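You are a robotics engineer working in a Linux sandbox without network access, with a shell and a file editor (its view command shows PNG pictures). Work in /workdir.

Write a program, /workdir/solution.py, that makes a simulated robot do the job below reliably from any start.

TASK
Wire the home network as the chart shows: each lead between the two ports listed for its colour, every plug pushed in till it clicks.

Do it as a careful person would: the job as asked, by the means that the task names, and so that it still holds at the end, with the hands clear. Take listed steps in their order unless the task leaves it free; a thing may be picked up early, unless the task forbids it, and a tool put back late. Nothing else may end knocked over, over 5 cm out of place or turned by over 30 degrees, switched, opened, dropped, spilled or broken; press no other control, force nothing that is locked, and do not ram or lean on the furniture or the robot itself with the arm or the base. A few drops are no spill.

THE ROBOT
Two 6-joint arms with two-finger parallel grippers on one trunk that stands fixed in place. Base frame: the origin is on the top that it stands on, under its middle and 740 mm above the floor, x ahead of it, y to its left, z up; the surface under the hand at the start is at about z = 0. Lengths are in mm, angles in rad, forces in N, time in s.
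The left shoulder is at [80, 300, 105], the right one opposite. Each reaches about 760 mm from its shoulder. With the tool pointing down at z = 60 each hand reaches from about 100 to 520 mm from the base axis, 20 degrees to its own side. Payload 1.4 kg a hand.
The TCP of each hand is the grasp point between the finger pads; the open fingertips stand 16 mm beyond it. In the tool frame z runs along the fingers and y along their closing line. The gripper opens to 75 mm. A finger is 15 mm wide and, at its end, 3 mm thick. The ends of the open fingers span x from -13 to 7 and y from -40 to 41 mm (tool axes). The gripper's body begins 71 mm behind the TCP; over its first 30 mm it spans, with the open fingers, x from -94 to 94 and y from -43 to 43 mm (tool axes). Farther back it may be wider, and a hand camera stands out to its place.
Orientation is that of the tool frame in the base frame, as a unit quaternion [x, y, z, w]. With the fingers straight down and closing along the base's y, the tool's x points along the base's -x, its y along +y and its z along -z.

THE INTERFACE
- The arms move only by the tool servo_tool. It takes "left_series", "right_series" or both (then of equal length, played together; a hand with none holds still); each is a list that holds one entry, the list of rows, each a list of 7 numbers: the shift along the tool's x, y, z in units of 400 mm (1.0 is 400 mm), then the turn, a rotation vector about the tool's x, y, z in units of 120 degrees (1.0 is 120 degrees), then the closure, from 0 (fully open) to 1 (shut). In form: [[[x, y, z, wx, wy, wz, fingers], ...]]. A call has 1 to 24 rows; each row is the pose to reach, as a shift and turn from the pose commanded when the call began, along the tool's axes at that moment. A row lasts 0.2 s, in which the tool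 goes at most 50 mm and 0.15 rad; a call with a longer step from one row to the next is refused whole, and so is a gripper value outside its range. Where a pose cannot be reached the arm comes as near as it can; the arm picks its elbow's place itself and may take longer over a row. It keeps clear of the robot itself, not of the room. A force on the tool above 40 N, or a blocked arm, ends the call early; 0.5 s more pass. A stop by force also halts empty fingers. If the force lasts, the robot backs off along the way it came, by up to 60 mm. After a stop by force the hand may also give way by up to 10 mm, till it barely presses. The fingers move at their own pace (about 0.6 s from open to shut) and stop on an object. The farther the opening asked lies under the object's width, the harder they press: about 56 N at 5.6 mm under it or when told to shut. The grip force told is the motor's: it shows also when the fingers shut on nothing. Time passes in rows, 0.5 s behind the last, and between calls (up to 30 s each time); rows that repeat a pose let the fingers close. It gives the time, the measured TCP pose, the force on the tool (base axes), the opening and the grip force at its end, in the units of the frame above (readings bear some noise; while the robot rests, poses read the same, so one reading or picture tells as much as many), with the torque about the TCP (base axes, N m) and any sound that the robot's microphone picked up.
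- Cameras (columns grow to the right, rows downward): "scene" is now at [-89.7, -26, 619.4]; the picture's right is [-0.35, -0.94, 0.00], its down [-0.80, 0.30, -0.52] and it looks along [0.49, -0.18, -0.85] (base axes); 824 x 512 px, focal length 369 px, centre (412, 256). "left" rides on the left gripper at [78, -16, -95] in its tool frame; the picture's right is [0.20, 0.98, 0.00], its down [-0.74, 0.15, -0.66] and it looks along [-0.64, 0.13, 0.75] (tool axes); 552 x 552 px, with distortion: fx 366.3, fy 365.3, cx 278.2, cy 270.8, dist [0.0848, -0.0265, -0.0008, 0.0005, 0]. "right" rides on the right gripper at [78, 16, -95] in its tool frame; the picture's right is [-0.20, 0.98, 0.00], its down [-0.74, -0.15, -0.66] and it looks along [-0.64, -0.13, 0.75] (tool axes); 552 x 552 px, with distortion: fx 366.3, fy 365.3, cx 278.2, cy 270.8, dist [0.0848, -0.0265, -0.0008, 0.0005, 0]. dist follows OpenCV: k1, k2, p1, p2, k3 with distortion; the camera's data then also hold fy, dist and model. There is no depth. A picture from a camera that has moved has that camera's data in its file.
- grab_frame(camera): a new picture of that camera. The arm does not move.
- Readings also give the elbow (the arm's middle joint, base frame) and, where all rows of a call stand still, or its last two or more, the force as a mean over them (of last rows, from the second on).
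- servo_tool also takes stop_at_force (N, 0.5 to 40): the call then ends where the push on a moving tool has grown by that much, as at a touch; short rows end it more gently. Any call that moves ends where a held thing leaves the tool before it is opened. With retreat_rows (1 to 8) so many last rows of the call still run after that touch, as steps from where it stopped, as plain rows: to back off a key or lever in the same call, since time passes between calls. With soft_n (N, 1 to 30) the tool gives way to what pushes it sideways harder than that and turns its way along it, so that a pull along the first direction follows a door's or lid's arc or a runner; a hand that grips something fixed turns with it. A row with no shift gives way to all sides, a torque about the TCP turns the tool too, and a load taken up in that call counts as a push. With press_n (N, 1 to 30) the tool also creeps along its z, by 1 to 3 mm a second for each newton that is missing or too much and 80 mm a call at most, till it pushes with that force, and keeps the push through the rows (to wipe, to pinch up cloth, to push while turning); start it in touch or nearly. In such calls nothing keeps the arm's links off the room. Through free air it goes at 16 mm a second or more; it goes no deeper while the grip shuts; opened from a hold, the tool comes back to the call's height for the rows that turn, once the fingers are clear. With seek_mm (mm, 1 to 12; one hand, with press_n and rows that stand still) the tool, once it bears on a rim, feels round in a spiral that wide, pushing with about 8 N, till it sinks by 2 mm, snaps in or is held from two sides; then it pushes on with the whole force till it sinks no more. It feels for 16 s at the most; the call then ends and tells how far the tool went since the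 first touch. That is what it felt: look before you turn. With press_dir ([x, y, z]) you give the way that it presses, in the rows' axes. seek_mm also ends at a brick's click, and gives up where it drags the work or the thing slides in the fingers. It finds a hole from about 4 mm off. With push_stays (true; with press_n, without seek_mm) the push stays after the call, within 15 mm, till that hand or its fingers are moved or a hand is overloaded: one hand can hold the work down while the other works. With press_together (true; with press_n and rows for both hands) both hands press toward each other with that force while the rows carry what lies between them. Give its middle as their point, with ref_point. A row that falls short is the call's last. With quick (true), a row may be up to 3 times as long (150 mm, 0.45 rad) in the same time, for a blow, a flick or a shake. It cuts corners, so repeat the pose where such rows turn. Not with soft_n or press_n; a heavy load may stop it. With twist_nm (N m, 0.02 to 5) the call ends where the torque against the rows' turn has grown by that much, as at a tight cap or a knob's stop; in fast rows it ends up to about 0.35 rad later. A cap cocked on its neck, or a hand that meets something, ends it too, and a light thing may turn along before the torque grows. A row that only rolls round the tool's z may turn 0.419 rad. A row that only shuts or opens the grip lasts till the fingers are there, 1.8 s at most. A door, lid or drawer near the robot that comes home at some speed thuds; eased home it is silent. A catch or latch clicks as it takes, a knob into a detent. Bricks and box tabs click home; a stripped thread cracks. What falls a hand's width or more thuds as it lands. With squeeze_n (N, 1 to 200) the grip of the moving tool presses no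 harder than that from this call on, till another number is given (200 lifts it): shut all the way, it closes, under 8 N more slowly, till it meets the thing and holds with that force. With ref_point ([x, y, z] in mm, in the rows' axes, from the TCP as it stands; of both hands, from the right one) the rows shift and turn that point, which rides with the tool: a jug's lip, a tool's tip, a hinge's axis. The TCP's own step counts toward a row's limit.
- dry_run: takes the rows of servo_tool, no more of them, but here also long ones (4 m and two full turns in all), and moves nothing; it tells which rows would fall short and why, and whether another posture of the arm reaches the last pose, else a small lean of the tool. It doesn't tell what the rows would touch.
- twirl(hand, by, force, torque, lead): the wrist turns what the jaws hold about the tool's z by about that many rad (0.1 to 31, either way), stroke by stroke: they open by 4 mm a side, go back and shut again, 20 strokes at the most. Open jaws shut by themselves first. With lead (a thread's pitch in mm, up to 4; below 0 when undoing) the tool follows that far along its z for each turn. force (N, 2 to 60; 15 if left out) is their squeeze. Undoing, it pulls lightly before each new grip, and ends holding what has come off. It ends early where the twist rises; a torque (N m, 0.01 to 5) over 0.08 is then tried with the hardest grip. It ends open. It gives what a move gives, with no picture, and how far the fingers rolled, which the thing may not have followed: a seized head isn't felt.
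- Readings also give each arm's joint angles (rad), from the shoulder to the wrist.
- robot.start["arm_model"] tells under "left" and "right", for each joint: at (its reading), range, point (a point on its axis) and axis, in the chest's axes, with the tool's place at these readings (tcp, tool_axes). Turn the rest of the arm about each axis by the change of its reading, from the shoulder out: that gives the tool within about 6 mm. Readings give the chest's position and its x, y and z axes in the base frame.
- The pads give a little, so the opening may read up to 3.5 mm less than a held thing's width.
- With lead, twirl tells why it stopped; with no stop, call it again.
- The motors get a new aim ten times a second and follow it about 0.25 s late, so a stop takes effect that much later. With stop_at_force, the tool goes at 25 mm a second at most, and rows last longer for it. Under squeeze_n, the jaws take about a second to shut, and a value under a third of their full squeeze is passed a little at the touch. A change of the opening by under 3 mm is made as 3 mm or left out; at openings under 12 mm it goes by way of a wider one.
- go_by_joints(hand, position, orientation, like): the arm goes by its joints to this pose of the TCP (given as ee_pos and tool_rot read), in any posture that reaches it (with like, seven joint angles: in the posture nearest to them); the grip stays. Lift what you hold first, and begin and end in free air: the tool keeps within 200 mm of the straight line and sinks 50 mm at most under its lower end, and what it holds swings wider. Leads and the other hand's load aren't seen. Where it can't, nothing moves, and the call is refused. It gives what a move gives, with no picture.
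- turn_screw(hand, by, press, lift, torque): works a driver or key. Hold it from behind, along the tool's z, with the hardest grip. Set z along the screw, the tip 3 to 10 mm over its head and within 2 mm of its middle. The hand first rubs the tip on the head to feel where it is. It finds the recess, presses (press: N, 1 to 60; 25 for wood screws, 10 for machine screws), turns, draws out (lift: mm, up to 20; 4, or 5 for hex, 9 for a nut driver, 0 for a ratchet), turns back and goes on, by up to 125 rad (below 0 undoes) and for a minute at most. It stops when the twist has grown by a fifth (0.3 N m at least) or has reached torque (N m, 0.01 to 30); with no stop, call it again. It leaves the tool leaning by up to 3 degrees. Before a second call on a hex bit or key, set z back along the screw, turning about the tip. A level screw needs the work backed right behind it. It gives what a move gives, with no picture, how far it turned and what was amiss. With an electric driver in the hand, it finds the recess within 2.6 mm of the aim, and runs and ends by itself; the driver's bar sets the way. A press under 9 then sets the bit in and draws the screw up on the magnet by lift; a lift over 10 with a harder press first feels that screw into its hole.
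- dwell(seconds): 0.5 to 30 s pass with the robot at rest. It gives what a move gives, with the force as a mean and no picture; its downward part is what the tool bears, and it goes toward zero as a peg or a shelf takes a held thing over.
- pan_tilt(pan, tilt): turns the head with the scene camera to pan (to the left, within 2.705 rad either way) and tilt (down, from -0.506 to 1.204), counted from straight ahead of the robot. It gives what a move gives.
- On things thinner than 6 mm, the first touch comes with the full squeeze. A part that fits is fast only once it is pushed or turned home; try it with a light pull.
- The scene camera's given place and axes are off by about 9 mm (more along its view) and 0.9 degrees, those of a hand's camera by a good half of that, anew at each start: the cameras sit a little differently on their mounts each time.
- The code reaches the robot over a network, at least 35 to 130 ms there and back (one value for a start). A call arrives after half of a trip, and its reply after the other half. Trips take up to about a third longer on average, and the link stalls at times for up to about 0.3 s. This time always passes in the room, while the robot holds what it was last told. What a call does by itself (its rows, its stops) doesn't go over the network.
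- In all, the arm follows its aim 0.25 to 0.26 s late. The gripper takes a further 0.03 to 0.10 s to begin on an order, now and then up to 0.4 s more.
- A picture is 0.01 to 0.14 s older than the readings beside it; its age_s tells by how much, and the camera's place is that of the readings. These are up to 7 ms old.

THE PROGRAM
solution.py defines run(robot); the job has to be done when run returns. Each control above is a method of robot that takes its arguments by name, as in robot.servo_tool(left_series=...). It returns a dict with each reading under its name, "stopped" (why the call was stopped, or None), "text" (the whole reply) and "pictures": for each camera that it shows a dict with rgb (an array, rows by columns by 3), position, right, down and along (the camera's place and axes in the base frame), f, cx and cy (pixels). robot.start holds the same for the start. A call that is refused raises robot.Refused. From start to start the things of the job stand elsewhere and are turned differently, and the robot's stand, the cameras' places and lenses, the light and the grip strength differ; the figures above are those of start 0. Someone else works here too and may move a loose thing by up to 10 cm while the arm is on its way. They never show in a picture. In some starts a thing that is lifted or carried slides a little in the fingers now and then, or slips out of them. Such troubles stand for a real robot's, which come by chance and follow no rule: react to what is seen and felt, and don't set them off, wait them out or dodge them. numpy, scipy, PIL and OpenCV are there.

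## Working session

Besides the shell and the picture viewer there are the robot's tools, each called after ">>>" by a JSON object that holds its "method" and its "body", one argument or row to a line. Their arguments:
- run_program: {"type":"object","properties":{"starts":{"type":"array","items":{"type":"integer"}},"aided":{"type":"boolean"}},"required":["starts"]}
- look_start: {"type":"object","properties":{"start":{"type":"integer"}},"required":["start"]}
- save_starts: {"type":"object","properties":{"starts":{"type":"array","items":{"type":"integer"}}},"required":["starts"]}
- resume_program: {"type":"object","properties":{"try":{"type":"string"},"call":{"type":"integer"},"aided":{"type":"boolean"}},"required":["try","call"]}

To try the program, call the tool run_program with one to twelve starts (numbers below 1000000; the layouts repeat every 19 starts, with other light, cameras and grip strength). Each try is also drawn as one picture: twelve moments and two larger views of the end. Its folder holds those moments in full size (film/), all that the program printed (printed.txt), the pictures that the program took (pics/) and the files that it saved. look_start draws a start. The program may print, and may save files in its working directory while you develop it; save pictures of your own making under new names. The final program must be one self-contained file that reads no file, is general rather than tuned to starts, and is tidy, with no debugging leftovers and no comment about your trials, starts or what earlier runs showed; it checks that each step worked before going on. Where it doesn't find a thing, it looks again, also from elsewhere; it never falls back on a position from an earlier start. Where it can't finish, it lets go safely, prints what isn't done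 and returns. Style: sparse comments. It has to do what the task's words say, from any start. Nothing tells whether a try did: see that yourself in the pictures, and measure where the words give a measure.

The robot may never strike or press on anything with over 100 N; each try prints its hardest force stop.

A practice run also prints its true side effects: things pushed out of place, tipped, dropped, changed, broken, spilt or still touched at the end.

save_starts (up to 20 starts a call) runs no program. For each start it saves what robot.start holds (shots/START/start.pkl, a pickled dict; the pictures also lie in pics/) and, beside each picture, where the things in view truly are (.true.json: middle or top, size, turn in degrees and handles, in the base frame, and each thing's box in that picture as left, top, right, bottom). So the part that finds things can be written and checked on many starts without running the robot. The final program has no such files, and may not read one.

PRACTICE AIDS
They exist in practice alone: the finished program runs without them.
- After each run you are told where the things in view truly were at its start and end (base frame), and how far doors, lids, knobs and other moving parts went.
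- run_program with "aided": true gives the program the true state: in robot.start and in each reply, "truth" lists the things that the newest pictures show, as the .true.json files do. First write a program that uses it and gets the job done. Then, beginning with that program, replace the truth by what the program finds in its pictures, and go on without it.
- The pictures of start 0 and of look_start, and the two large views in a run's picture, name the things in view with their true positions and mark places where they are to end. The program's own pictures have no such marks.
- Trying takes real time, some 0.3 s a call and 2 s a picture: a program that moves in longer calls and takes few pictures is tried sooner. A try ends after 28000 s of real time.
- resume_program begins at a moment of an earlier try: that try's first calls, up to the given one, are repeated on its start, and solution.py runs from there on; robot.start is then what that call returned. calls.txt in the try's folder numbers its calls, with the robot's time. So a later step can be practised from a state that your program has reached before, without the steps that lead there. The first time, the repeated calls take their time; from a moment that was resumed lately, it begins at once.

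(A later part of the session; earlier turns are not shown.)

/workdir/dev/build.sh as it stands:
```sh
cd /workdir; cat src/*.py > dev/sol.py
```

```bash
cd /workdir && sh dev/build.sh && cat src/b_edges.py src/c_fingers.py
```

```text
# ---------------------------------------------------------------- fitting outlines to a picture

class Outline:
    """Points on a thing's edges, each with the edge's direction, the way outward, a kind and a spread in pixels."""

    def __init__(self):
        self.parts = []

    def line(self, a, b, out, kind, count, spread=0.45):
        a, b = np.asarray(a, float), np.asarray(b, float)
        steps = np.linspace(0.12, 0.88, count)[:, None]
        each = np.ones((count, 1))
        self.parts.append(np.hstack([a + steps * (b - a), each * unit(b - a), each * [*out, kind, spread]]))

    def array(self):
        return np.vstack(self.parts)


def across(view, T, edges):
    """Where the edge points fall in the picture, and the outward normals there."""
    uv = view.pixels(carry(T, edges[:, :3]))
    along = view.pixels(carry(T, edges[:, :3] + 0.1 * edges[:, 3:6])) - uv
    out = view.pixels(carry(T, edges[:, :3] + 0.1 * edges[:, 6:9])) - uv
    normal = unit(along[:, ::-1] * [1, -1])
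    return uv, normal * np.where((normal * out).sum(1) < 0, -1, 1)[:, None]


def fit_outline(view, T, outline, respond, prior, sigma, reaches, pivot):
    """Refines T (thing to camera) by its edges.

    The prior pose has the spread sigma (or that covariance) about pivot, a frame of the thing.
    Gives the pose, its information about pivot, the edge points in view and which of them fit.
    """
    back = inv(pivot)
    weight = np.linalg.inv(sigma if np.ndim(sigma) == 2 else np.diag(np.square(sigma)))
    x = untwist(inv(prior @ pivot) @ T @ pivot)
    info, edges, good = weight, np.zeros((0, 11)), np.zeros(0, bool)
    for reach in reaches:
        edges = outline(T)
        uv, normal = across(view, T, edges)
        seen = view.shows(uv) & view.shows(uv + 2 * normal) & view.shows(uv - 2 * normal)
        edges, uv, normal = edges[seen], uv[seen], normal[seen]
        good = np.zeros(len(edges), bool)
        if len(edges) < 6:
            break
        steps = np.arange(-reach - 3, reach + 3.01, 0.5)
        strength = respond(view, uv[:, None] + normal[:, None] * steps[:, None], edges[:, 9].astype(int))
        strength, steps = strength[:, 5:-5], steps[5:-5]
        peak = (strength[:, 1:-1] >= strength[:, :-2]) & (strength[:, 1:-1] > strength[:, 2:])
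        merit = peak * strength[:, 1:-1] * np.exp(-0.5 * (steps[1:-1] / reach) ** 2)
        k, rows = merit.argmax(1) + 1, np.arange(len(edges))
        a, b, c = strength[rows, k - 1], strength[rows, k], strength[rows, k + 1]
        found = (merit.max(1) > 0) & (b > 1)
        offset = steps[k] + 0.25 * np.clip((a - c) / np.minimum(a - 2 * b + c, -1e-9), -1, 1)
        target = (uv * normal).sum(1) + offset

        def misfit(v):
            return (view.pixels(carry(prior @ pivot @ twist(v) @ back, edges[:, :3])) * normal).sum(1) - target

        r = misfit(x)
        J = np.array([(misfit(x + 1e-4 * e) - r) / 1e-4 for e in np.eye(6)]).T
        dx = np.zeros(6)
        for scale in np.geomspace(reach, max(0.5, reach / 4), 6):
            w = found * np.minimum(b / 3, 1) / (1 + ((r + J @ dx) / scale) ** 2) ** 2 / edges[:, 10] ** 2
            info = J.T @ (J * w[:, None]) + weight
            dx = -np.linalg.solve(info, J.T @ (w * r) + weight @ x)
        x = x + dx
        good = found & (np.abs(r + J @ dx) < 0.9)
        T = prior @ pivot @ twist(x) @ back
    return T, info, edges, good


def best_shift(view, T, edges, respond, reach):
    """T, shifted across the picture by up to so many pixels to where its edges show best."""
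    uv, normal = across(view, T, edges)
    seen = view.shows(uv)
    if seen.sum() < 6:
        return T
    edges, uv, normal = edges[seen], uv[seen], normal[seen]
    far = np.ceil(1.5 * reach) + 3
    steps = np.arange(-far, far + 0.01, 0.5)
    strength = np.tanh(respond(view, uv[:, None] + normal[:, None] * steps[:, None], edges[:, 9].astype(int)) / 3)
    strength = gaussian_filter1d(np.maximum(strength, 0), 2, axis=1) / edges[:, 10:]
    moves = np.mgrid[-reach:reach + 1, -reach:reach + 1].reshape(2, -1).T
    at = np.round(2 * (normal @ moves.T + far)).astype(int)
    score = np.take_along_axis(strength, at, 1).sum(0) * (1 - 0.12 * (moves ** 2).sum(1) / reach ** 2)
    return shift(*moves[score.argmax()] * np.median(carry(T, edges[:, :3])[:, 2]) / view.focal) @ T


def slope(values):
    """Change per pixel along profiles that are sampled every half pixel."""
    return 2 * gaussian_filter1d(values, 1.2, axis=1, order=1, mode="nearest")


# ---------------------------------------------------------------- the row of devices

HOLE, FRAME, CASE = range(3)


def row_outline():
    o = Outline()
    for name, y in PORTS.items():
        shapes = [(HOLE, PORT_HOLE["USB" in name])]
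        if name.split()[0] not in ("modem", "backup"):
            shapes.append((FRAME, PORT_FRAME))
        for kind, (w, h) in shapes:
            for s in (-1, 1):
                z = PORT_Z + s * h / 2
                o.line((0, y - w / 2, z), (0, y + w / 2, z), (0, 0, s), kind, 5)
                side = y + s * w / 2
                o.line((0, side, PORT_Z - h / 2), (0, side, PORT_Z + h / 2), (0, s, 0), kind, 4)
    for left, right, height, _ in DEVICES.values():
        count = int((left - right) / 9)
        o.line((0, left + 3, height), (0, right - 3, height), (0, 0, 1), CASE, count, 2.0)
        o.line((0, left + 3, 1), (0, right - 3, 1), (0, 0, -1), CASE, count, 2.0)
        o.line((0, left, 0), (0, left, height), (0, 1, 0), CASE, 7, 1.5)
        o.line((0, right, 0), (0, right, height), (0, -1, 0), CASE, 7, 1.5)
    return o.array()


ROW_EDGES = row_outline()


def row_response(view, uv, kind):
    rgb = sample(view.rgb, uv)
    port = slope(np.log(rgb.mean(-1) + 25)) * np.where(kind == HOLE, 1, -1)[:, None]
    return np.where((kind == CASE)[:, None], np.linalg.norm(slope(np.log(rgb + 25)), axis=-1) / 1.4, port) / 0.035


def face_features(rgb):
    light = cv2.GaussianBlur(np.log(rgb.mean(-1) + 25), (0, 0), 0.9)
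    dz, dy = np.gradient(light)
    share = rgb / (rgb.sum(-1, keepdims=True) + 30)
    red = np.clip((share[..., 0] - 0.4) / 0.12, 0, 1)
    blue = np.clip((share[..., 2] - 0.45) / 0.08, 0, 1)
    return np.dstack([np.tanh(dy * 8), np.tanh(dz * 8), 0.3 * (2 * red - 1), 0.3 * (2 * blue - 1)]).astype(np.float32)


def face_template():
    """The row's face at 1 mm a pixel, from y = 340 and z = 60 on."""
    image = np.full((240, 3440, 3), (70, 85, 100), np.float32)

    def paint(y, z, w, h, colour):
        corner = np.round(4 * np.array([340.5 - y - w / 2, 60.5 - z - h / 2])).astype(int)
        image[max(corner[1], 0):corner[1] + round(4 * h), corner[0]:corner[0] + round(4 * w)] = colour

    for left, right, height, colour in DEVICES.values():
        paint((left + right) / 2, 35, left - right, 70, colour)
    for name, y in PORTS.items():
        paint(y, PORT_Z, *PORT_FRAME, (170, 175, 180))
        paint(y, PORT_Z, *PORT_HOLE["USB" in name], (30, 32, 35))
    return face_features(cv2.resize(image, None, fx=0.25, fy=0.25, interpolation=cv2.INTER_AREA))


FACE = face_template()


def search_row(view, guesses, reach):
    """Camera poses in the row frame, the best first, from guesses shifted in y and z."""
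    z, y = np.meshgrid(np.arange(60 + reach[1], -reach[1], -1.0), np.arange(340 + reach[0], -520 - reach[0], -1.0),
                       indexing="ij")
    grid = np.dstack([0 * y, y, z])
    found = []
    for T in guesses:
        X = carry(inv(T), grid)
        uv = view.pixels(X)
        valid = view.shows(uv) & (X[..., 2] > 40)
        score = cv2.matchTemplate(face_features(sample(view.rgb, uv)) * valid[..., None], FACE, cv2.TM_CCORR)
        for _ in range(2):
            _, top, _, (du, dv) = cv2.minMaxLoc(score)
            found.append((top, shift(0, du - reach[0], dv - reach[1]) @ T))
            score[:, max(du - 15, 0):du + 16] = -np.inf
    return [T for _, T in sorted(found, key=lambda pair: -pair[0])]


def fit_row(view, start, prior, sigma, pivot, reaches, search=0):
    """The camera pose in the row frame, by the row's edges. Pivot is a frame of the camera."""
    near = carry(inv(start), ROW_EDGES[:, :3])[:, 2] > 40
    sideways = (start[1, 3] - ROW_EDGES[:, 1]) * ROW_EDGES[:, 7] > 0
    edges = ROW_EDGES[near & ~(sideways & (ROW_EDGES[:, 9] == CASE))]
    T = best_shift(view, inv(start), edges, row_response, search) if search else inv(start)
    T, info, edges, good = fit_outline(view, T, lambda T: edges, row_response, inv(prior), sigma, reaches, prior @ pivot)
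    return inv(T), info, good[edges[:, 9] != CASE], good[edges[:, 9] == CASE]


def row_agreement(view, T):
    """How well the picture matches the row's face, seen from the camera pose T."""
    z, y = np.meshgrid(np.arange(60, 0, -1.0), np.arange(340, -520, -1.0), indexing="ij")
    X = carry(inv(T), np.dstack([0 * y, y, z]))
    uv = view.pixels(X)
    valid = (view.shows(uv) & (X[..., 2] > 40))[..., None]
    seen, known = face_features(sample(view.rgb, uv)) * valid, FACE * valid
    return (seen * known).sum() / (np.linalg.norm(seen) * np.linalg.norm(known) + 1e-6)


def find_row(view, guesses, reach, tries):
    """The camera pose in the row frame and its agreement, where the guesses are rough."""
    fits = [fit_row(view, T, T, [15, 15, 15, 0.03, 0.02, 0.04], inv(T), [5, 4, 3, 2, 2, 1.5] if view.on_hand
                    else [2, 2, 2, 1.5, 1.5])[0] for T in search_row(view, guesses, reach)[:tries]]
    scores = [row_agreement(view, T) for T in fits]
    return fits[int(np.argmax(scores))], max(scores)


# ---------------------------------------------------------------- the fingers in the hand's picture

def finger_points(side, width, points):
    """Tool-frame points from (x, distance outward of the pad, z)."""
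    return np.array([(x, side * (width / 2 + t), z) for x, t, z in points], float)


def finger_outline(width):
    o = Outline()
    for s in (-1, 1):
        near, far, knee, root, corner, ridge, top = finger_points(s, width, [
            (5, 0, 16), (-5, 0, 16), (-16, 0, 4.6), (-45.7, 0, -38), (5, 2.8, 16), (7.1, 6.4, -13.1), (7.6, 19.3, -45)])
        o.line(near, far, (0, 0, 1), 0, 6)
        o.line(far, knee, (-1, 0, 0), 0, 8)
        o.line(knee, root, (-1, 0, 0), 0, 10)
        o.line(near, corner, (1, 0, 1), 0, 4)
        o.line(corner, ridge, (0, s, 0), 0, 10)
        o.line(ridge, top, (0, s, 0), 0, 10)
    return o.array()


def finger_response(view, uv, kind):
    return slope(np.log(sample(view.rgb, uv).max(-1) + 25)) / 0.05


def fit_mount(view, width, told):
    """The camera's pose in the tool frame, by the open fingers, and the share of edges that fit."""
    edges = finger_outline(width)
    dv, du = np.gradient(cv2.GaussianBlur(np.log(view.rgb.max(-1) + 25), (0, 0), 1.5))
    gradient = np.dstack([du, dv])
    moves = np.mgrid[-44:45, -44:45].reshape(2, -1).T
    best = (-np.inf, None)
    for depth in range(-15, 16, 3):
        T = shift(0, 0, depth) @ inv(told)
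        uv, normal = across(view, T, edges)
        score = np.tanh(10 * (sample(gradient, uv + moves[:, None]) * normal).sum(-1)).sum(1)
        if score.max() > best[0]:
            best = (score.max(), shift(*moves[score.argmax()] * T[2, 3] / view.focal) @ T)
    T, _, edges, good = fit_outline(view, best[1], lambda T: edges, finger_response, inv(told),
                                    [6, 6, 6, 0.01, 0.01, 0.01], [6, 4, 3, 2, 1.5], told)
    return inv(T), good.mean()


def hide_fingers(view, mount, width, both=True):
    """Marks what the hand hides. Of a thing between the fingers, only the camera's side is hidden."""
    view.hidden[:] = 0
    view.hidden[:100] = 1
    lower = [(5, 0.2, 16), (-5, 0.2, 16), (5, 2.8, 16), (-5, 2.8, 16), (-16, 0.2, 4.6)]
    middle = [(7.1, 0.9, -13.1), (7.1, 6.4, -13.1), (-28.3, 0, -13.1), (-28.3, 4, -13.1)]
    upper = [(8, 1.5, -45), (7.6, 19.3, -45), (-50, 0, -45), (-50, 15, -45)]
    root = [(10, 0, -71), (10, 28, -71), (-60, 0, -71), (-60, 28, -71)]
    for s in (-1, 1) if both else (np.sign(mount[1, 3]),):
        for part in (lower + middle, middle + upper, upper + root):
            view.hide(carry(inv(mount), finger_points(s, width, part)))
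```

```bash
cd /workdir && cat src/d_plugs.py src/e_kin.py; cat dev/trace_.py
```

```text
# ---------------------------------------------------------------- plugs in a picture

TABLE_COLOUR = np.array([130, 163, 188], np.float32)
# Each lead's hue, how far it may be off (degrees), and its least saturation.
HUES = {
    "red": (0, 13, 0.45), "orange": (28, 12, 0.42), "yellow": (54, 14, 0.38), "green": (135, 25, 0.35),
    "teal": (182, 14, 0.48), "blue": (219, 16, 0.56), "purple": (272, 24, 0.33), "pink": (326, 21, 0.17),
}


class Shape:
    """A plug's nose and body, each as length, width and height, and its length with the boot."""

    def __init__(self, nose, body, length):
        self.nose, self.body, self.length = np.array(nose), np.array(body), length
        self.back = -nose[0] - body[0]
        self.nose_box = np.array([[-nose[0], -nose[1] / 2, -nose[2] / 2], [0, nose[1] / 2, nose[2] / 2]])
        self.body_box = np.array([[self.back, -body[1] / 2, -body[2] / 2], [-nose[0], body[1] / 2, body[2] / 2]])
        self.boot_box = np.array([[-length - 20, -4.0, -3.6], [self.back - 0.5, 4.0, 3.6]])
        self.rest = body[2] / 2


NETWORK = Shape((13.0, 11.7, 8.0), (23.6, 14.0, 12.0), 49.0)
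USB = Shape((8.1, 11.8, 4.5), (23.7, 15.8, 8.9), 45.0)
NOSE, BODY, GLEAM = range(3)
LYING = (4, 4, 2.5, 0.06, 0.04, 0.15)
FINE = (4, 3, 2, 1.5)


def shape_of(colour):
    return USB if colour == "black" else NETWORK


def ramp(value, low, high):
    return np.clip((value - low) / (high - low), 0, 1)


def balance(view):
    """Finds the gains that give the table its known colour, and each pixel's brightness against its surroundings."""
    v, u = np.mgrid[10:view.size[1]:8, 10:view.size[0]:8].reshape(2, -1)
    spot = view.on_plane(np.c_[u, v], 0)
    rgb = view.rgb[v, u]
    ratio = rgb[:, 2] / (rgb[:, 0] + 1)
    table = ((spot[:, 0] < -5) & (spot[:, 0] > -400) & (spot[:, 1] > -500) & (spot[:, 1] < 420) & (view.hidden[v, u] == 0)
             & (ratio > 1.12) & (ratio < 2.1) & (rgb[:, 1] > 55))
    view.gain = TABLE_COLOUR / np.median(rgb[table], 0) if table.sum() > 30 else np.ones(3, np.float32)
    light = np.minimum(view.rgb[..., 2] * view.gain[2], 195).astype(np.float32)
    size = 71 if view.on_hand else 17
    around = cv2.morphologyEx(cv2.blur(light, (3, 3)), cv2.MORPH_CLOSE, np.ones((size, size), np.uint8))
    view.shade = (light / (around + 1)).astype(np.float32)


def tones(view, uv):
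    """Hue, saturation, brightness and shade, with the table's colour as the standard."""
    full = 253 * view.gain.min()
    rgb = np.minimum(sample(view.rgb, uv) * view.gain, full).astype(np.float32)
    # Glaring pink has more red than the picture holds.
    rgb[..., 0] += np.clip(2 * (rgb[..., 2] - rgb[..., 1]), 0, 45) * ramp(rgb[..., 0] / full, 0.97, 0.995)
    hsv = cv2.cvtColor(rgb.reshape(1, -1, 3), cv2.COLOR_RGB2HSV).reshape(rgb.shape)
    return (*np.moveaxis(hsv, -1, 0), sample(view.shade, uv))


def like_lead(colour, tone):
    hue, saturation, value, shade = tone
    if colour == "black":
        return ramp(shade, 0.6, 0.46) * ramp(saturation * value, 32, 22) * ramp(value, 125, 100)
    middle, spread, least = HUES[colour]
    off = np.abs((hue - middle + 180) % 360 - 180)
    return ramp(off, spread + 3, spread - 3) * ramp(saturation, least - 0.06, least + 0.06) * ramp(value, 30, 50)


def like_nose(tone):
    _, saturation, value, _ = tone
    return ramp(saturation, 0.27, 0.17) * ramp(value, 100, 140) * (1 - like_lead("pink", tone))


def behind(points, eye, box):
    with np.errstate(divide="ignore", invalid="ignore"):
        a, b = (box[:, None] - points) / (eye - points)
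    return np.maximum(np.minimum(a, b).max(1), 0) < np.maximum(a, b).min(1)


def box_outline(box, eye, radius, kind):
    """The silhouette of a box with rounded edges, seen from eye."""
    o = Outline()
    low, high = box[0] + radius, box[1] - radius
    for a in range(3):
        b, c = (a + 1) % 3, (a + 2) % 3
        for sb in (-1, 1):
            for sc in (-1, 1):
                start = low.copy()
                start[b], start[c] = (high if sb > 0 else low)[b], (high if sc > 0 else low)[c]
                if ((eye - start)[b] * sb > 0) == ((eye - start)[c] * sc > 0):
                    continue
                out = unit(np.cross(np.eye(3)[a], eye - start))
                out *= np.sign(out[b] * sb + out[c] * sc)
                span = np.eye(3)[a] * (high - low)
                o.line(start + radius * out, start + radius * out + span, out, kind, 10 if a == 0 else 8 if a == 1 else 5)
    return o.array()


def plug_outline(shape, T):
    eye = inv(T)[:3, 3]
    body = box_outline(shape.body_box, eye, 1.0, BODY)
    body = body[~behind(body[:, :3], eye, shape.boot_box)]
    if shape is NETWORK:
        nose = box_outline(shape.nose_box, eye, 0.0, NOSE)
        latch = (body[:, 0] > -shape.nose[0] - 1.5) & (np.abs(body[:, 1]) < 3) & (body[:, 2] > 0)
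        return np.vstack([nose[~behind(nose[:, :3], eye, shape.body_box + [[-0.5], [0.5]])], body[~latch]])
    # A black side that is seen at a low angle mirrors the table, and the top's rear edge gleams.
    _, wide, high = shape.body_box[1]
    low = (np.abs(body[:, 3]) > 0.9) & (body[:, 2] < 0) & (abs(eye[1]) < 0.4 * np.linalg.norm(eye))
    body[low, 2], body[low, 10] = high - 1.2, 0.9
    gleam = Outline()
    gleam.line((shape.back + 0.4, -wide, high - 0.2), (shape.back + 0.4, wide, high - 0.2), (1, 0, 1), GLEAM, 8, 0.7)
    return np.vstack([body, gleam.array()]) if eye[0] < shape.back else body


def plug_response(colour):
    def respond(view, uv, kind):
        rgb = sample(view.rgb, uv) * view.gain
        if colour == "black":
            light = np.log(rgb.mean(-1) + 20)
            ridge = smooth(light) - np.maximum(np.roll(smooth(light), 5, 1), np.roll(smooth(light), -5, 1))
            dark = np.roll(smooth(light), 4, 1) < np.percentile(light, 15) + 0.35
            return np.where((kind == BODY)[:, None], slope(light) * dark / 0.025, ridge / 0.04)
        change = slope(rgb)
        tone = tones(view, uv)
        lead, nose = like_lead(colour, tone), like_nose(tone)
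        body = np.linalg.norm(change, axis=-1) * (smooth(np.roll(lead, 4, 1) * (1 - np.roll(lead, -4, 1))) > 0.25)
        tip = -change.sum(-1) / 1.7 * (smooth(np.roll(nose, 4, 1)) > 0.25)
        return np.where((kind == BODY)[:, None], body, tip) / 6

    return respond


def smooth(values):
    return gaussian_filter1d(values, 1.5, axis=1, mode="nearest")


def fit_plug(view, colour, start, prior, sigma, reaches, search=0):
    """Refines a plug's pose in the view's frame. Gives the pose, its information and which edge points fit."""
    shape, respond, back = shape_of(colour), plug_response(colour), inv(view.T)
    T = back @ start
    if search:
        T = best_shift(view, T, plug_outline(shape, T), respond, search)
    T, info, _, good = fit_outline(view, T, lambda T: plug_outline(shape, T), respond, back @ prior, sigma, reaches,
                                   shift(-22))
    return view.T @ T, info, good


def plug_probes(shape):
    """Spots in and around a lying plug: its body, boot and nose, and the space beside them and ahead."""
    def grid(xs, ys, z):
        return np.array([(x, y, z) for x in xs for y in ys], float)

    nose, wide = shape.nose[0], shape.body[1] / 2
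    return [grid(np.linspace(shape.back + 2, -nose - 2, 5), (2.2 - wide, 0, wide - 2.2), 1),
            grid(np.linspace(-shape.length - 3, shape.back - 4, 5), (0,), 0),
            grid(np.linspace(-0.55 * nose, -1.5, 3), (-3, 0, 3), 1.5),
            grid(np.linspace(shape.back + 2, -2, 6), (-wide - 4.5, wide + 4.5), 0),
            grid(shape.back - np.array([7, 10, 13]), (-7, 7), 0),
            grid((5, 8, 11), (-2, 0, 2), 0)]


def plug_scores(view, colour, spots):
    """How much a plug seems to lie at each of these (x, y, z, yaw) of its nose."""
    means = []
    c, s = np.cos(spots[:, 3:]), np.sin(spots[:, 3:])
    for k, p in enumerate(plug_probes(shape_of(colour))):
        points = spots[:, None, :3] + np.dstack([c * p[:, 0] - s * p[:, 1], s * p[:, 0] + c * p[:, 1], 0 * c + p[:, 2]])
        uv = view.project(points)
        tone, seen = tones(view, uv), view.shows(uv)
        lead, white = like_lead(colour, tone), like_nose(tone) * (colour != "black")
        like = lead if k < 2 else white if k == 2 else 1 - np.maximum(lead, 0.6 * white)
        if colour == "black" and k:
            eye = view.T[:3, 3]
            seen &= (points[..., 0] - eye[0]) * eye[2] / (eye[2] - points[..., 2]) + eye[0] < -3
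        means.append(np.where(seen, like, 0.3 if k < 3 else 0.8).mean(1) * (k != 1 or points[..., 0].max(1) < -4))
    body, boot, nose, beside, neck, ahead = means
    if colour == "black":
        return body ** 2 * (0.05 + 0.95 * boot) * (0.2 + 0.8 * beside) * (0.4 + 0.6 * neck) * (0.2 + 0.8 * ahead ** 2)
    return body * (0.1 + 0.9 * nose) * (0.55 + 0.45 * boot) * (0.25 + 0.75 * beside) * (0.7 + 0.3 * neck) * (0.7 + 0.3 * ahead)


def find_plugs(view, colour, area):
    """The plugs of a colour that lie in an area (x from, x to, y from, y to), each with its score."""
    shape, least = shape_of(colour), 0.45 if colour == "black" else 0.22
    x, y = np.meshgrid(np.arange(area[0], min(area[1], -4), 1.5), np.arange(area[2], area[3], 1.5), indexing="ij")
    if min(x.shape) < 3:
        return []
    uv = view.project(np.dstack([x, y, 0 * x + shape.rest]))
    lead = (like_lead(colour, tones(view, uv)) * view.shows(uv)).astype(np.float32)
    thick = cv2.GaussianBlur(lead, (0, 0), 3.5)
    found = []
    for _ in range(12):
        _, top, _, (j, i) = cv2.minMaxLoc(thick)
        if top < 0.42:
            break
        cv2.circle(thick, (j, i), 7, 0, -1)
        best = np.array([x[i, j], y[i, j], 0.0])
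        for steps in [(np.arange(-6, 7, 3), np.arange(-6, 7, 3), np.arange(-180, 180, 12) * DEG),
                      (np.arange(-2, 3), np.arange(-2, 3), np.arange(-9, 10, 3) * DEG)]:
            trials = best + np.array(np.meshgrid(*steps)).reshape(3, -1).T
            reach = shape.nose[0] + shape.body[0] / 2
            spots = np.c_[trials[:, 0] + reach * np.cos(trials[:, 2]), trials[:, 1] + reach * np.sin(trials[:, 2]),
                          np.full(len(trials), shape.rest), trials[:, 2]]
            scores = plug_scores(view, colour, spots)
            near = scores >= 0.98 * scores.max()
            k = scores.argmax()
            near &= np.abs(trials[:, 2] - trials[k, 2]) < 0.4
            best, spot = trials[near].mean(0), spots[near].mean(0)
        score, T = scores[k], shift(*spot[:3]) @ turn(spot[3])
        if T[0, 3] > 8:
            continue
        if score > least and view.on_hand:
            fitted, _, good = fit_plug(view, colour, T, T, LYING, FINE, 5)
            sure = ramp(good.sum() / max(len(good), 36), 0.35, 0.75)
            found.append((score ** 0.5 * (0.2 + 0.8 * sure), fitted if sure > 0.3 else T))
        elif score > least:
            found.append((score / 2, T))
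    kept = []
    for score, T in sorted(found, key=lambda pair: -pair[0]):
        if all(np.linalg.norm(middle_of(T) - middle_of(other)) > 11 for _, other in kept):
            kept.append((score, T))
    return kept


def middle_of(plug):
    return carry(plug, (-22, 0, 0))


def seat(port, depth):
    """A plug's pose at this depth in a port."""
    return shift(depth, PORTS[port], PORT_Z + 0.4)


def corners(box):
    return np.array([(x, y, z) for x in box[:, 0] for y in box[:, 1] for z in box[:, 2]])


def hide_plug(view, colour, plug):
    shape = shape_of(colour)
    for box in (shape.body_box, shape.boot_box):
        view.hide(carry(inv(view.T) @ plug, corners(box)))


def clutter(view, points, colours):
    """Whether a lead of these colours shows at each of these points."""
    uv = view.project(points)
    tone = tones(view, uv)
    like = [like_nose(tone) if colour == "white" else like_lead(colour, tone) for colour in colours]
    return (np.max(like, 0) > 0.5) & view.shows(uv)


def disc(radius):
    return cv2.getStructuringElement(cv2.MORPH_ELLIPSE, (2 * radius + 1,) * 2)


# ---------------------------------------------------------------- kinematics

JOINTS = [0, 1, 3, 4, 5, 6]


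class Chain:
    def __init__(self, model, chest):
        self.at = np.array(model["at"])[JOINTS]
        self.points = np.array(model["point"])[JOINTS] + chest
        self.axes = unit(np.array(model["axis"])[JOINTS])
        self.limits = np.array(model["range"])[JOINTS]
        self.tool = pose(Rotation.from_matrix(np.array(model["tool_axes"]).T).as_matrix(), model["tcp"] + chest)

    def forward(self, q):
        """The tool's pose and the Jacobian at the TCP."""
        T, axes, points = np.eye(4), [], []
        for axis, point, angle in zip(self.axes, self.points, q - self.at):
            axes.append(T[:3, :3] @ axis)
            points.append(carry(T, point))
            rot = cv2.Rodrigues(axis * angle)[0]
            T = T @ pose(rot, point - rot @ point)
        T = T @ self.tool
        axes = np.array(axes)
        return T, np.vstack([np.cross(axes, T[:3, 3] - np.array(points)).T, axes.T])

    def inverse(self, T, q, zeros):
        """The joint angles for a pose, and how far they fall short of it."""
        scale = np.array([1, 1, 1, 150, 150, 150.0])
        for _ in range(50):
            now, J = self.forward(q + zeros)
            miss = scale * np.r_[T[:3, 3] - now[:3, 3], Rotation.from_matrix(T[:3, :3] @ now[:3, :3].T).as_rotvec()]
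            if np.linalg.norm(miss) < 0.01:
                break
            J = J * scale[:, None]
            step = np.linalg.solve(J.T @ J + 20 * np.eye(6), J.T @ miss)
            q = np.clip(q + step * min(1, 0.4 / np.abs(step).max()), *self.limits.T)
        return q, np.linalg.norm(miss)
import pickle,time,sys,glob,numpy as np
np.set_printoptions(precision=2,suppress=True,linewidth=220)
class Handover(BaseException): pass
def entries(run):
    f=open(glob.glob(f'/workdir/runs/{run}*')[0]+'/log.pkl','rb')
    try:
        while 1: yield pickle.load(f)
    except (EOFError,pickle.UnpicklingError): return
def unpack(r):
    import cv2
    if r.get('pictures'): r={**r,'pictures':{c:{**p,'rgb':cv2.imdecode(p['rgb'],1) if p['rgb'].ndim<3 else p['rgb']} for c,p in r['pictures'].items()}}
    return r
class Proxy:
    """replay=(run,n): the first n calls are answered from that run's log; stop=True raises Handover after them."""
    def __init__(s,robot,replay=None,stop=False,out='log.pkl'):
        s._r=robot; s.Refused=robot.Refused if robot else ZeroDivisionError; s.calls=0; s.n=0; s.upto=0; s.stop=stop; s.off=0
        if replay:
            s.src=entries(replay[0]); s.start=next(s.src)[2]; s.upto=replay[1]
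        else: s.start=robot.start
        s.f=open(out,'wb'); s.put(('start',None,s.start))
    def put(s,e):
        pickle.dump(e,s.f); s.f.flush(); s.n+=1
    def __getattr__(s,name):
        def call(**kw):
            if s.calls<s.upto:
                e=next(s.src)
                while e[0] in('plug','note'): e=next(s.src)
                if e[0]!=name: raise SystemExit(f'REPLAY DIVERGED at call {s.calls+1}: {e[0]} vs {name}')
                if e[1]!=kw and not s.off: s.off=1; print('REPLAY ARGS DIFFER at call',s.calls+1)
                s.calls+=1; s.put(e)
                if 'refused' in e[2]: raise s.Refused(e[2]['refused'])
                s.last=unpack(e[2]); return s.last
            if s.stop:
                s.stop=False; print('HANDOVER'); raise Handover()
            s.calls+=1
            try: r=getattr(s._r,name)(**kw)
            except s.Refused as x: s.put((name,kw,{'refused':str(x)})); raise
            s.last=r
            rr={k:v for k,v in r.items() if k not in('truth',)}
            if rr.get('pictures'):
                import cv2
                rr['pictures']={c:{**p,'rgb':cv2.imencode('.png',p['rgb'],[cv2.IMWRITE_PNG_COMPRESSION,1])[1]} for c,p in r['pictures'].items()}
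            s.put((name,kw,rr))
            return r
        return call
```

>>> {"method": "run_program", "body": {
  "starts": [0,5]
}}

```text
start 0: the program ran to its end; ended at 1083 s after 587 calls; force stops 0; side effects: none; picture: runs/029_start0/film.png
truly, at the start (base frame, mm): red patch lead middle [334.0, 148.0, 3.0]; red plug middle [429.0, 173.0, 6.0], turned -87.0 degrees; red plug middle [431.0, 133.0, 6.0], turned -87.0 degrees; yellow patch lead middle [327.0, 272.0, 3.0]; yellow plug middle [419.0, 305.0, 6.0], turned -83.0 degrees; yellow plug middle [424.0, 265.0, 6.0], turned -83.0 degrees; green patch lead middle [349.0, -147.0, 3.0]; green plug middle [441.0, -82.0, 6.0], turned -65.0 degrees; green plug middle [458.0, -118.0, 6.0], turned -65.0 degrees; orange patch lead middle [284.0, 70.0, 3.0]; orange plug middle [396.0, 84.0, 6.0], turned -93.0 degrees; orange plug middle [394.0, 44.0, 6.0], turned -93.0 degrees; blue patch lead middle [275.0, 3.0, 3.0]; blue plug middle [388.0, 8.0, 6.0], turned -98.0 degrees; blue plug middle [383.0, -32.0, 6.0], turned -98.0 degrees; pink patch lead middle [210.0, -282.0, 3.0]
truly, at the end (base frame, mm): red patch lead middle [384.0, 245.0, 17.0]; red plug middle [478.0, 282.0, 28.0], turned -89.0 degrees; red plug middle [478.0, 208.0, 29.0], turned -90.0 degrees; yellow patch lead middle [407.0, 157.0, 45.0]; yellow plug middle [478.0, 172.0, 28.0], turned -89.0 degrees; yellow plug middle [478.0, 103.0, 28.0], turned -91.0 degrees; green patch lead middle [389.0, -84.0, 24.0]; green plug middle [478.0, 41.0, 29.0], turned -91.0 degrees; green plug middle [478.0, -208.0, 28.0], turned -92.0 degrees; orange patch lead middle [376.0, -84.0, 18.0]; orange plug middle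 [477.0, 9.0, 28.0], turned -89.0 degrees; orange plug middle [478.0, -177.0, 28.0], turned -92.0 degrees; blue patch lead middle [388.0, -146.0, 20.0]; blue plug middle [477.0, -22.0, 28.0], turned -88.0 degrees; blue plug middle [478.0, -270.0, 28.0], turned -92.0 degrees; pink patch lead middle [389.0, -176.0, 18.0]
plugged 18 mishaps 0 no click 0

start 5: the program ran to its end; ended at 1534 s after 816 calls; force stops 0; side effects: none; picture: runs/029_start5/film.png
truly, at the start (base frame, mm): red patch lead middle [254.0, 249.0, 3.0]; red plug middle [353.0, 246.0, 6.0], turned -104.0 degrees; red plug middle [342.0, 207.0, 6.0], turned -104.0 degrees; yellow patch lead middle [259.0, 318.0, 3.0]; yellow plug middle [352.0, 349.0, 6.0], turned -84.0 degrees; yellow plug middle [357.0, 309.0, 6.0], turned -84.0 degrees; green patch lead middle [223.0, -99.0, 3.0]; green plug middle [310.0, -27.0, 6.0], turned -61.0 degrees; green plug middle [330.0, -62.0, 6.0], turned -61.0 degrees; orange patch lead middle [241.0, 150.0, 3.0]; orange plug middle [352.0, 170.0, 6.0], turned -90.0 degrees; orange plug middle [352.0, 130.0, 6.0], turned -90.0 degrees; blue patch lead middle [249.0, 69.0, 3.0]; blue plug middle [360.0, 88.0, 6.0], turned -91.0 degrees; blue plug middle [360.0, 48.0, 6.0], turned -90.0 degrees; pink patch lead middle [191.0, -215.0, 3.0]
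truly, at the end (base frame, mm): red patch lead middle [288.0, 310.0, 15.0]; red plug middle [413.0, 328.0, 9.0], turned -89.0 degrees; red plug middle [260.0, 193.0, 9.0], turned 176.0 degrees; yellow patch lead middle [334.0, 189.0, 16.0]; yellow plug middle [428.0, 222.0, 28.0], turned -91.0 degrees; yellow plug middle [428.0, 153.0, 28.0], turned -91.0 degrees; green patch lead middle [339.0, -34.0, 24.0]; green plug middle [428.0, 90.0, 28.0], turned -90.0 degrees; green plug middle [428.0, -159.0, 28.0], turned -91.0 degrees; orange patch lead middle [327.0, -34.0, 20.0]; orange plug middle [428.0, 59.0, 28.0], turned -89.0 degrees; orange plug middle [428.0, -127.0, 28.0], turned -92.0 degrees; blue patch lead middle [286.0, -197.0, 12.0]; blue plug middle [291.0, -56.0, 7.0], turned -18.0 degrees; blue plug middle [427.0, -221.0, 29.0], turned -91.0 degrees; pink patch lead middle [387.0, -97.0, 27.0]
plugged 15 mishaps 45 no click 0
```

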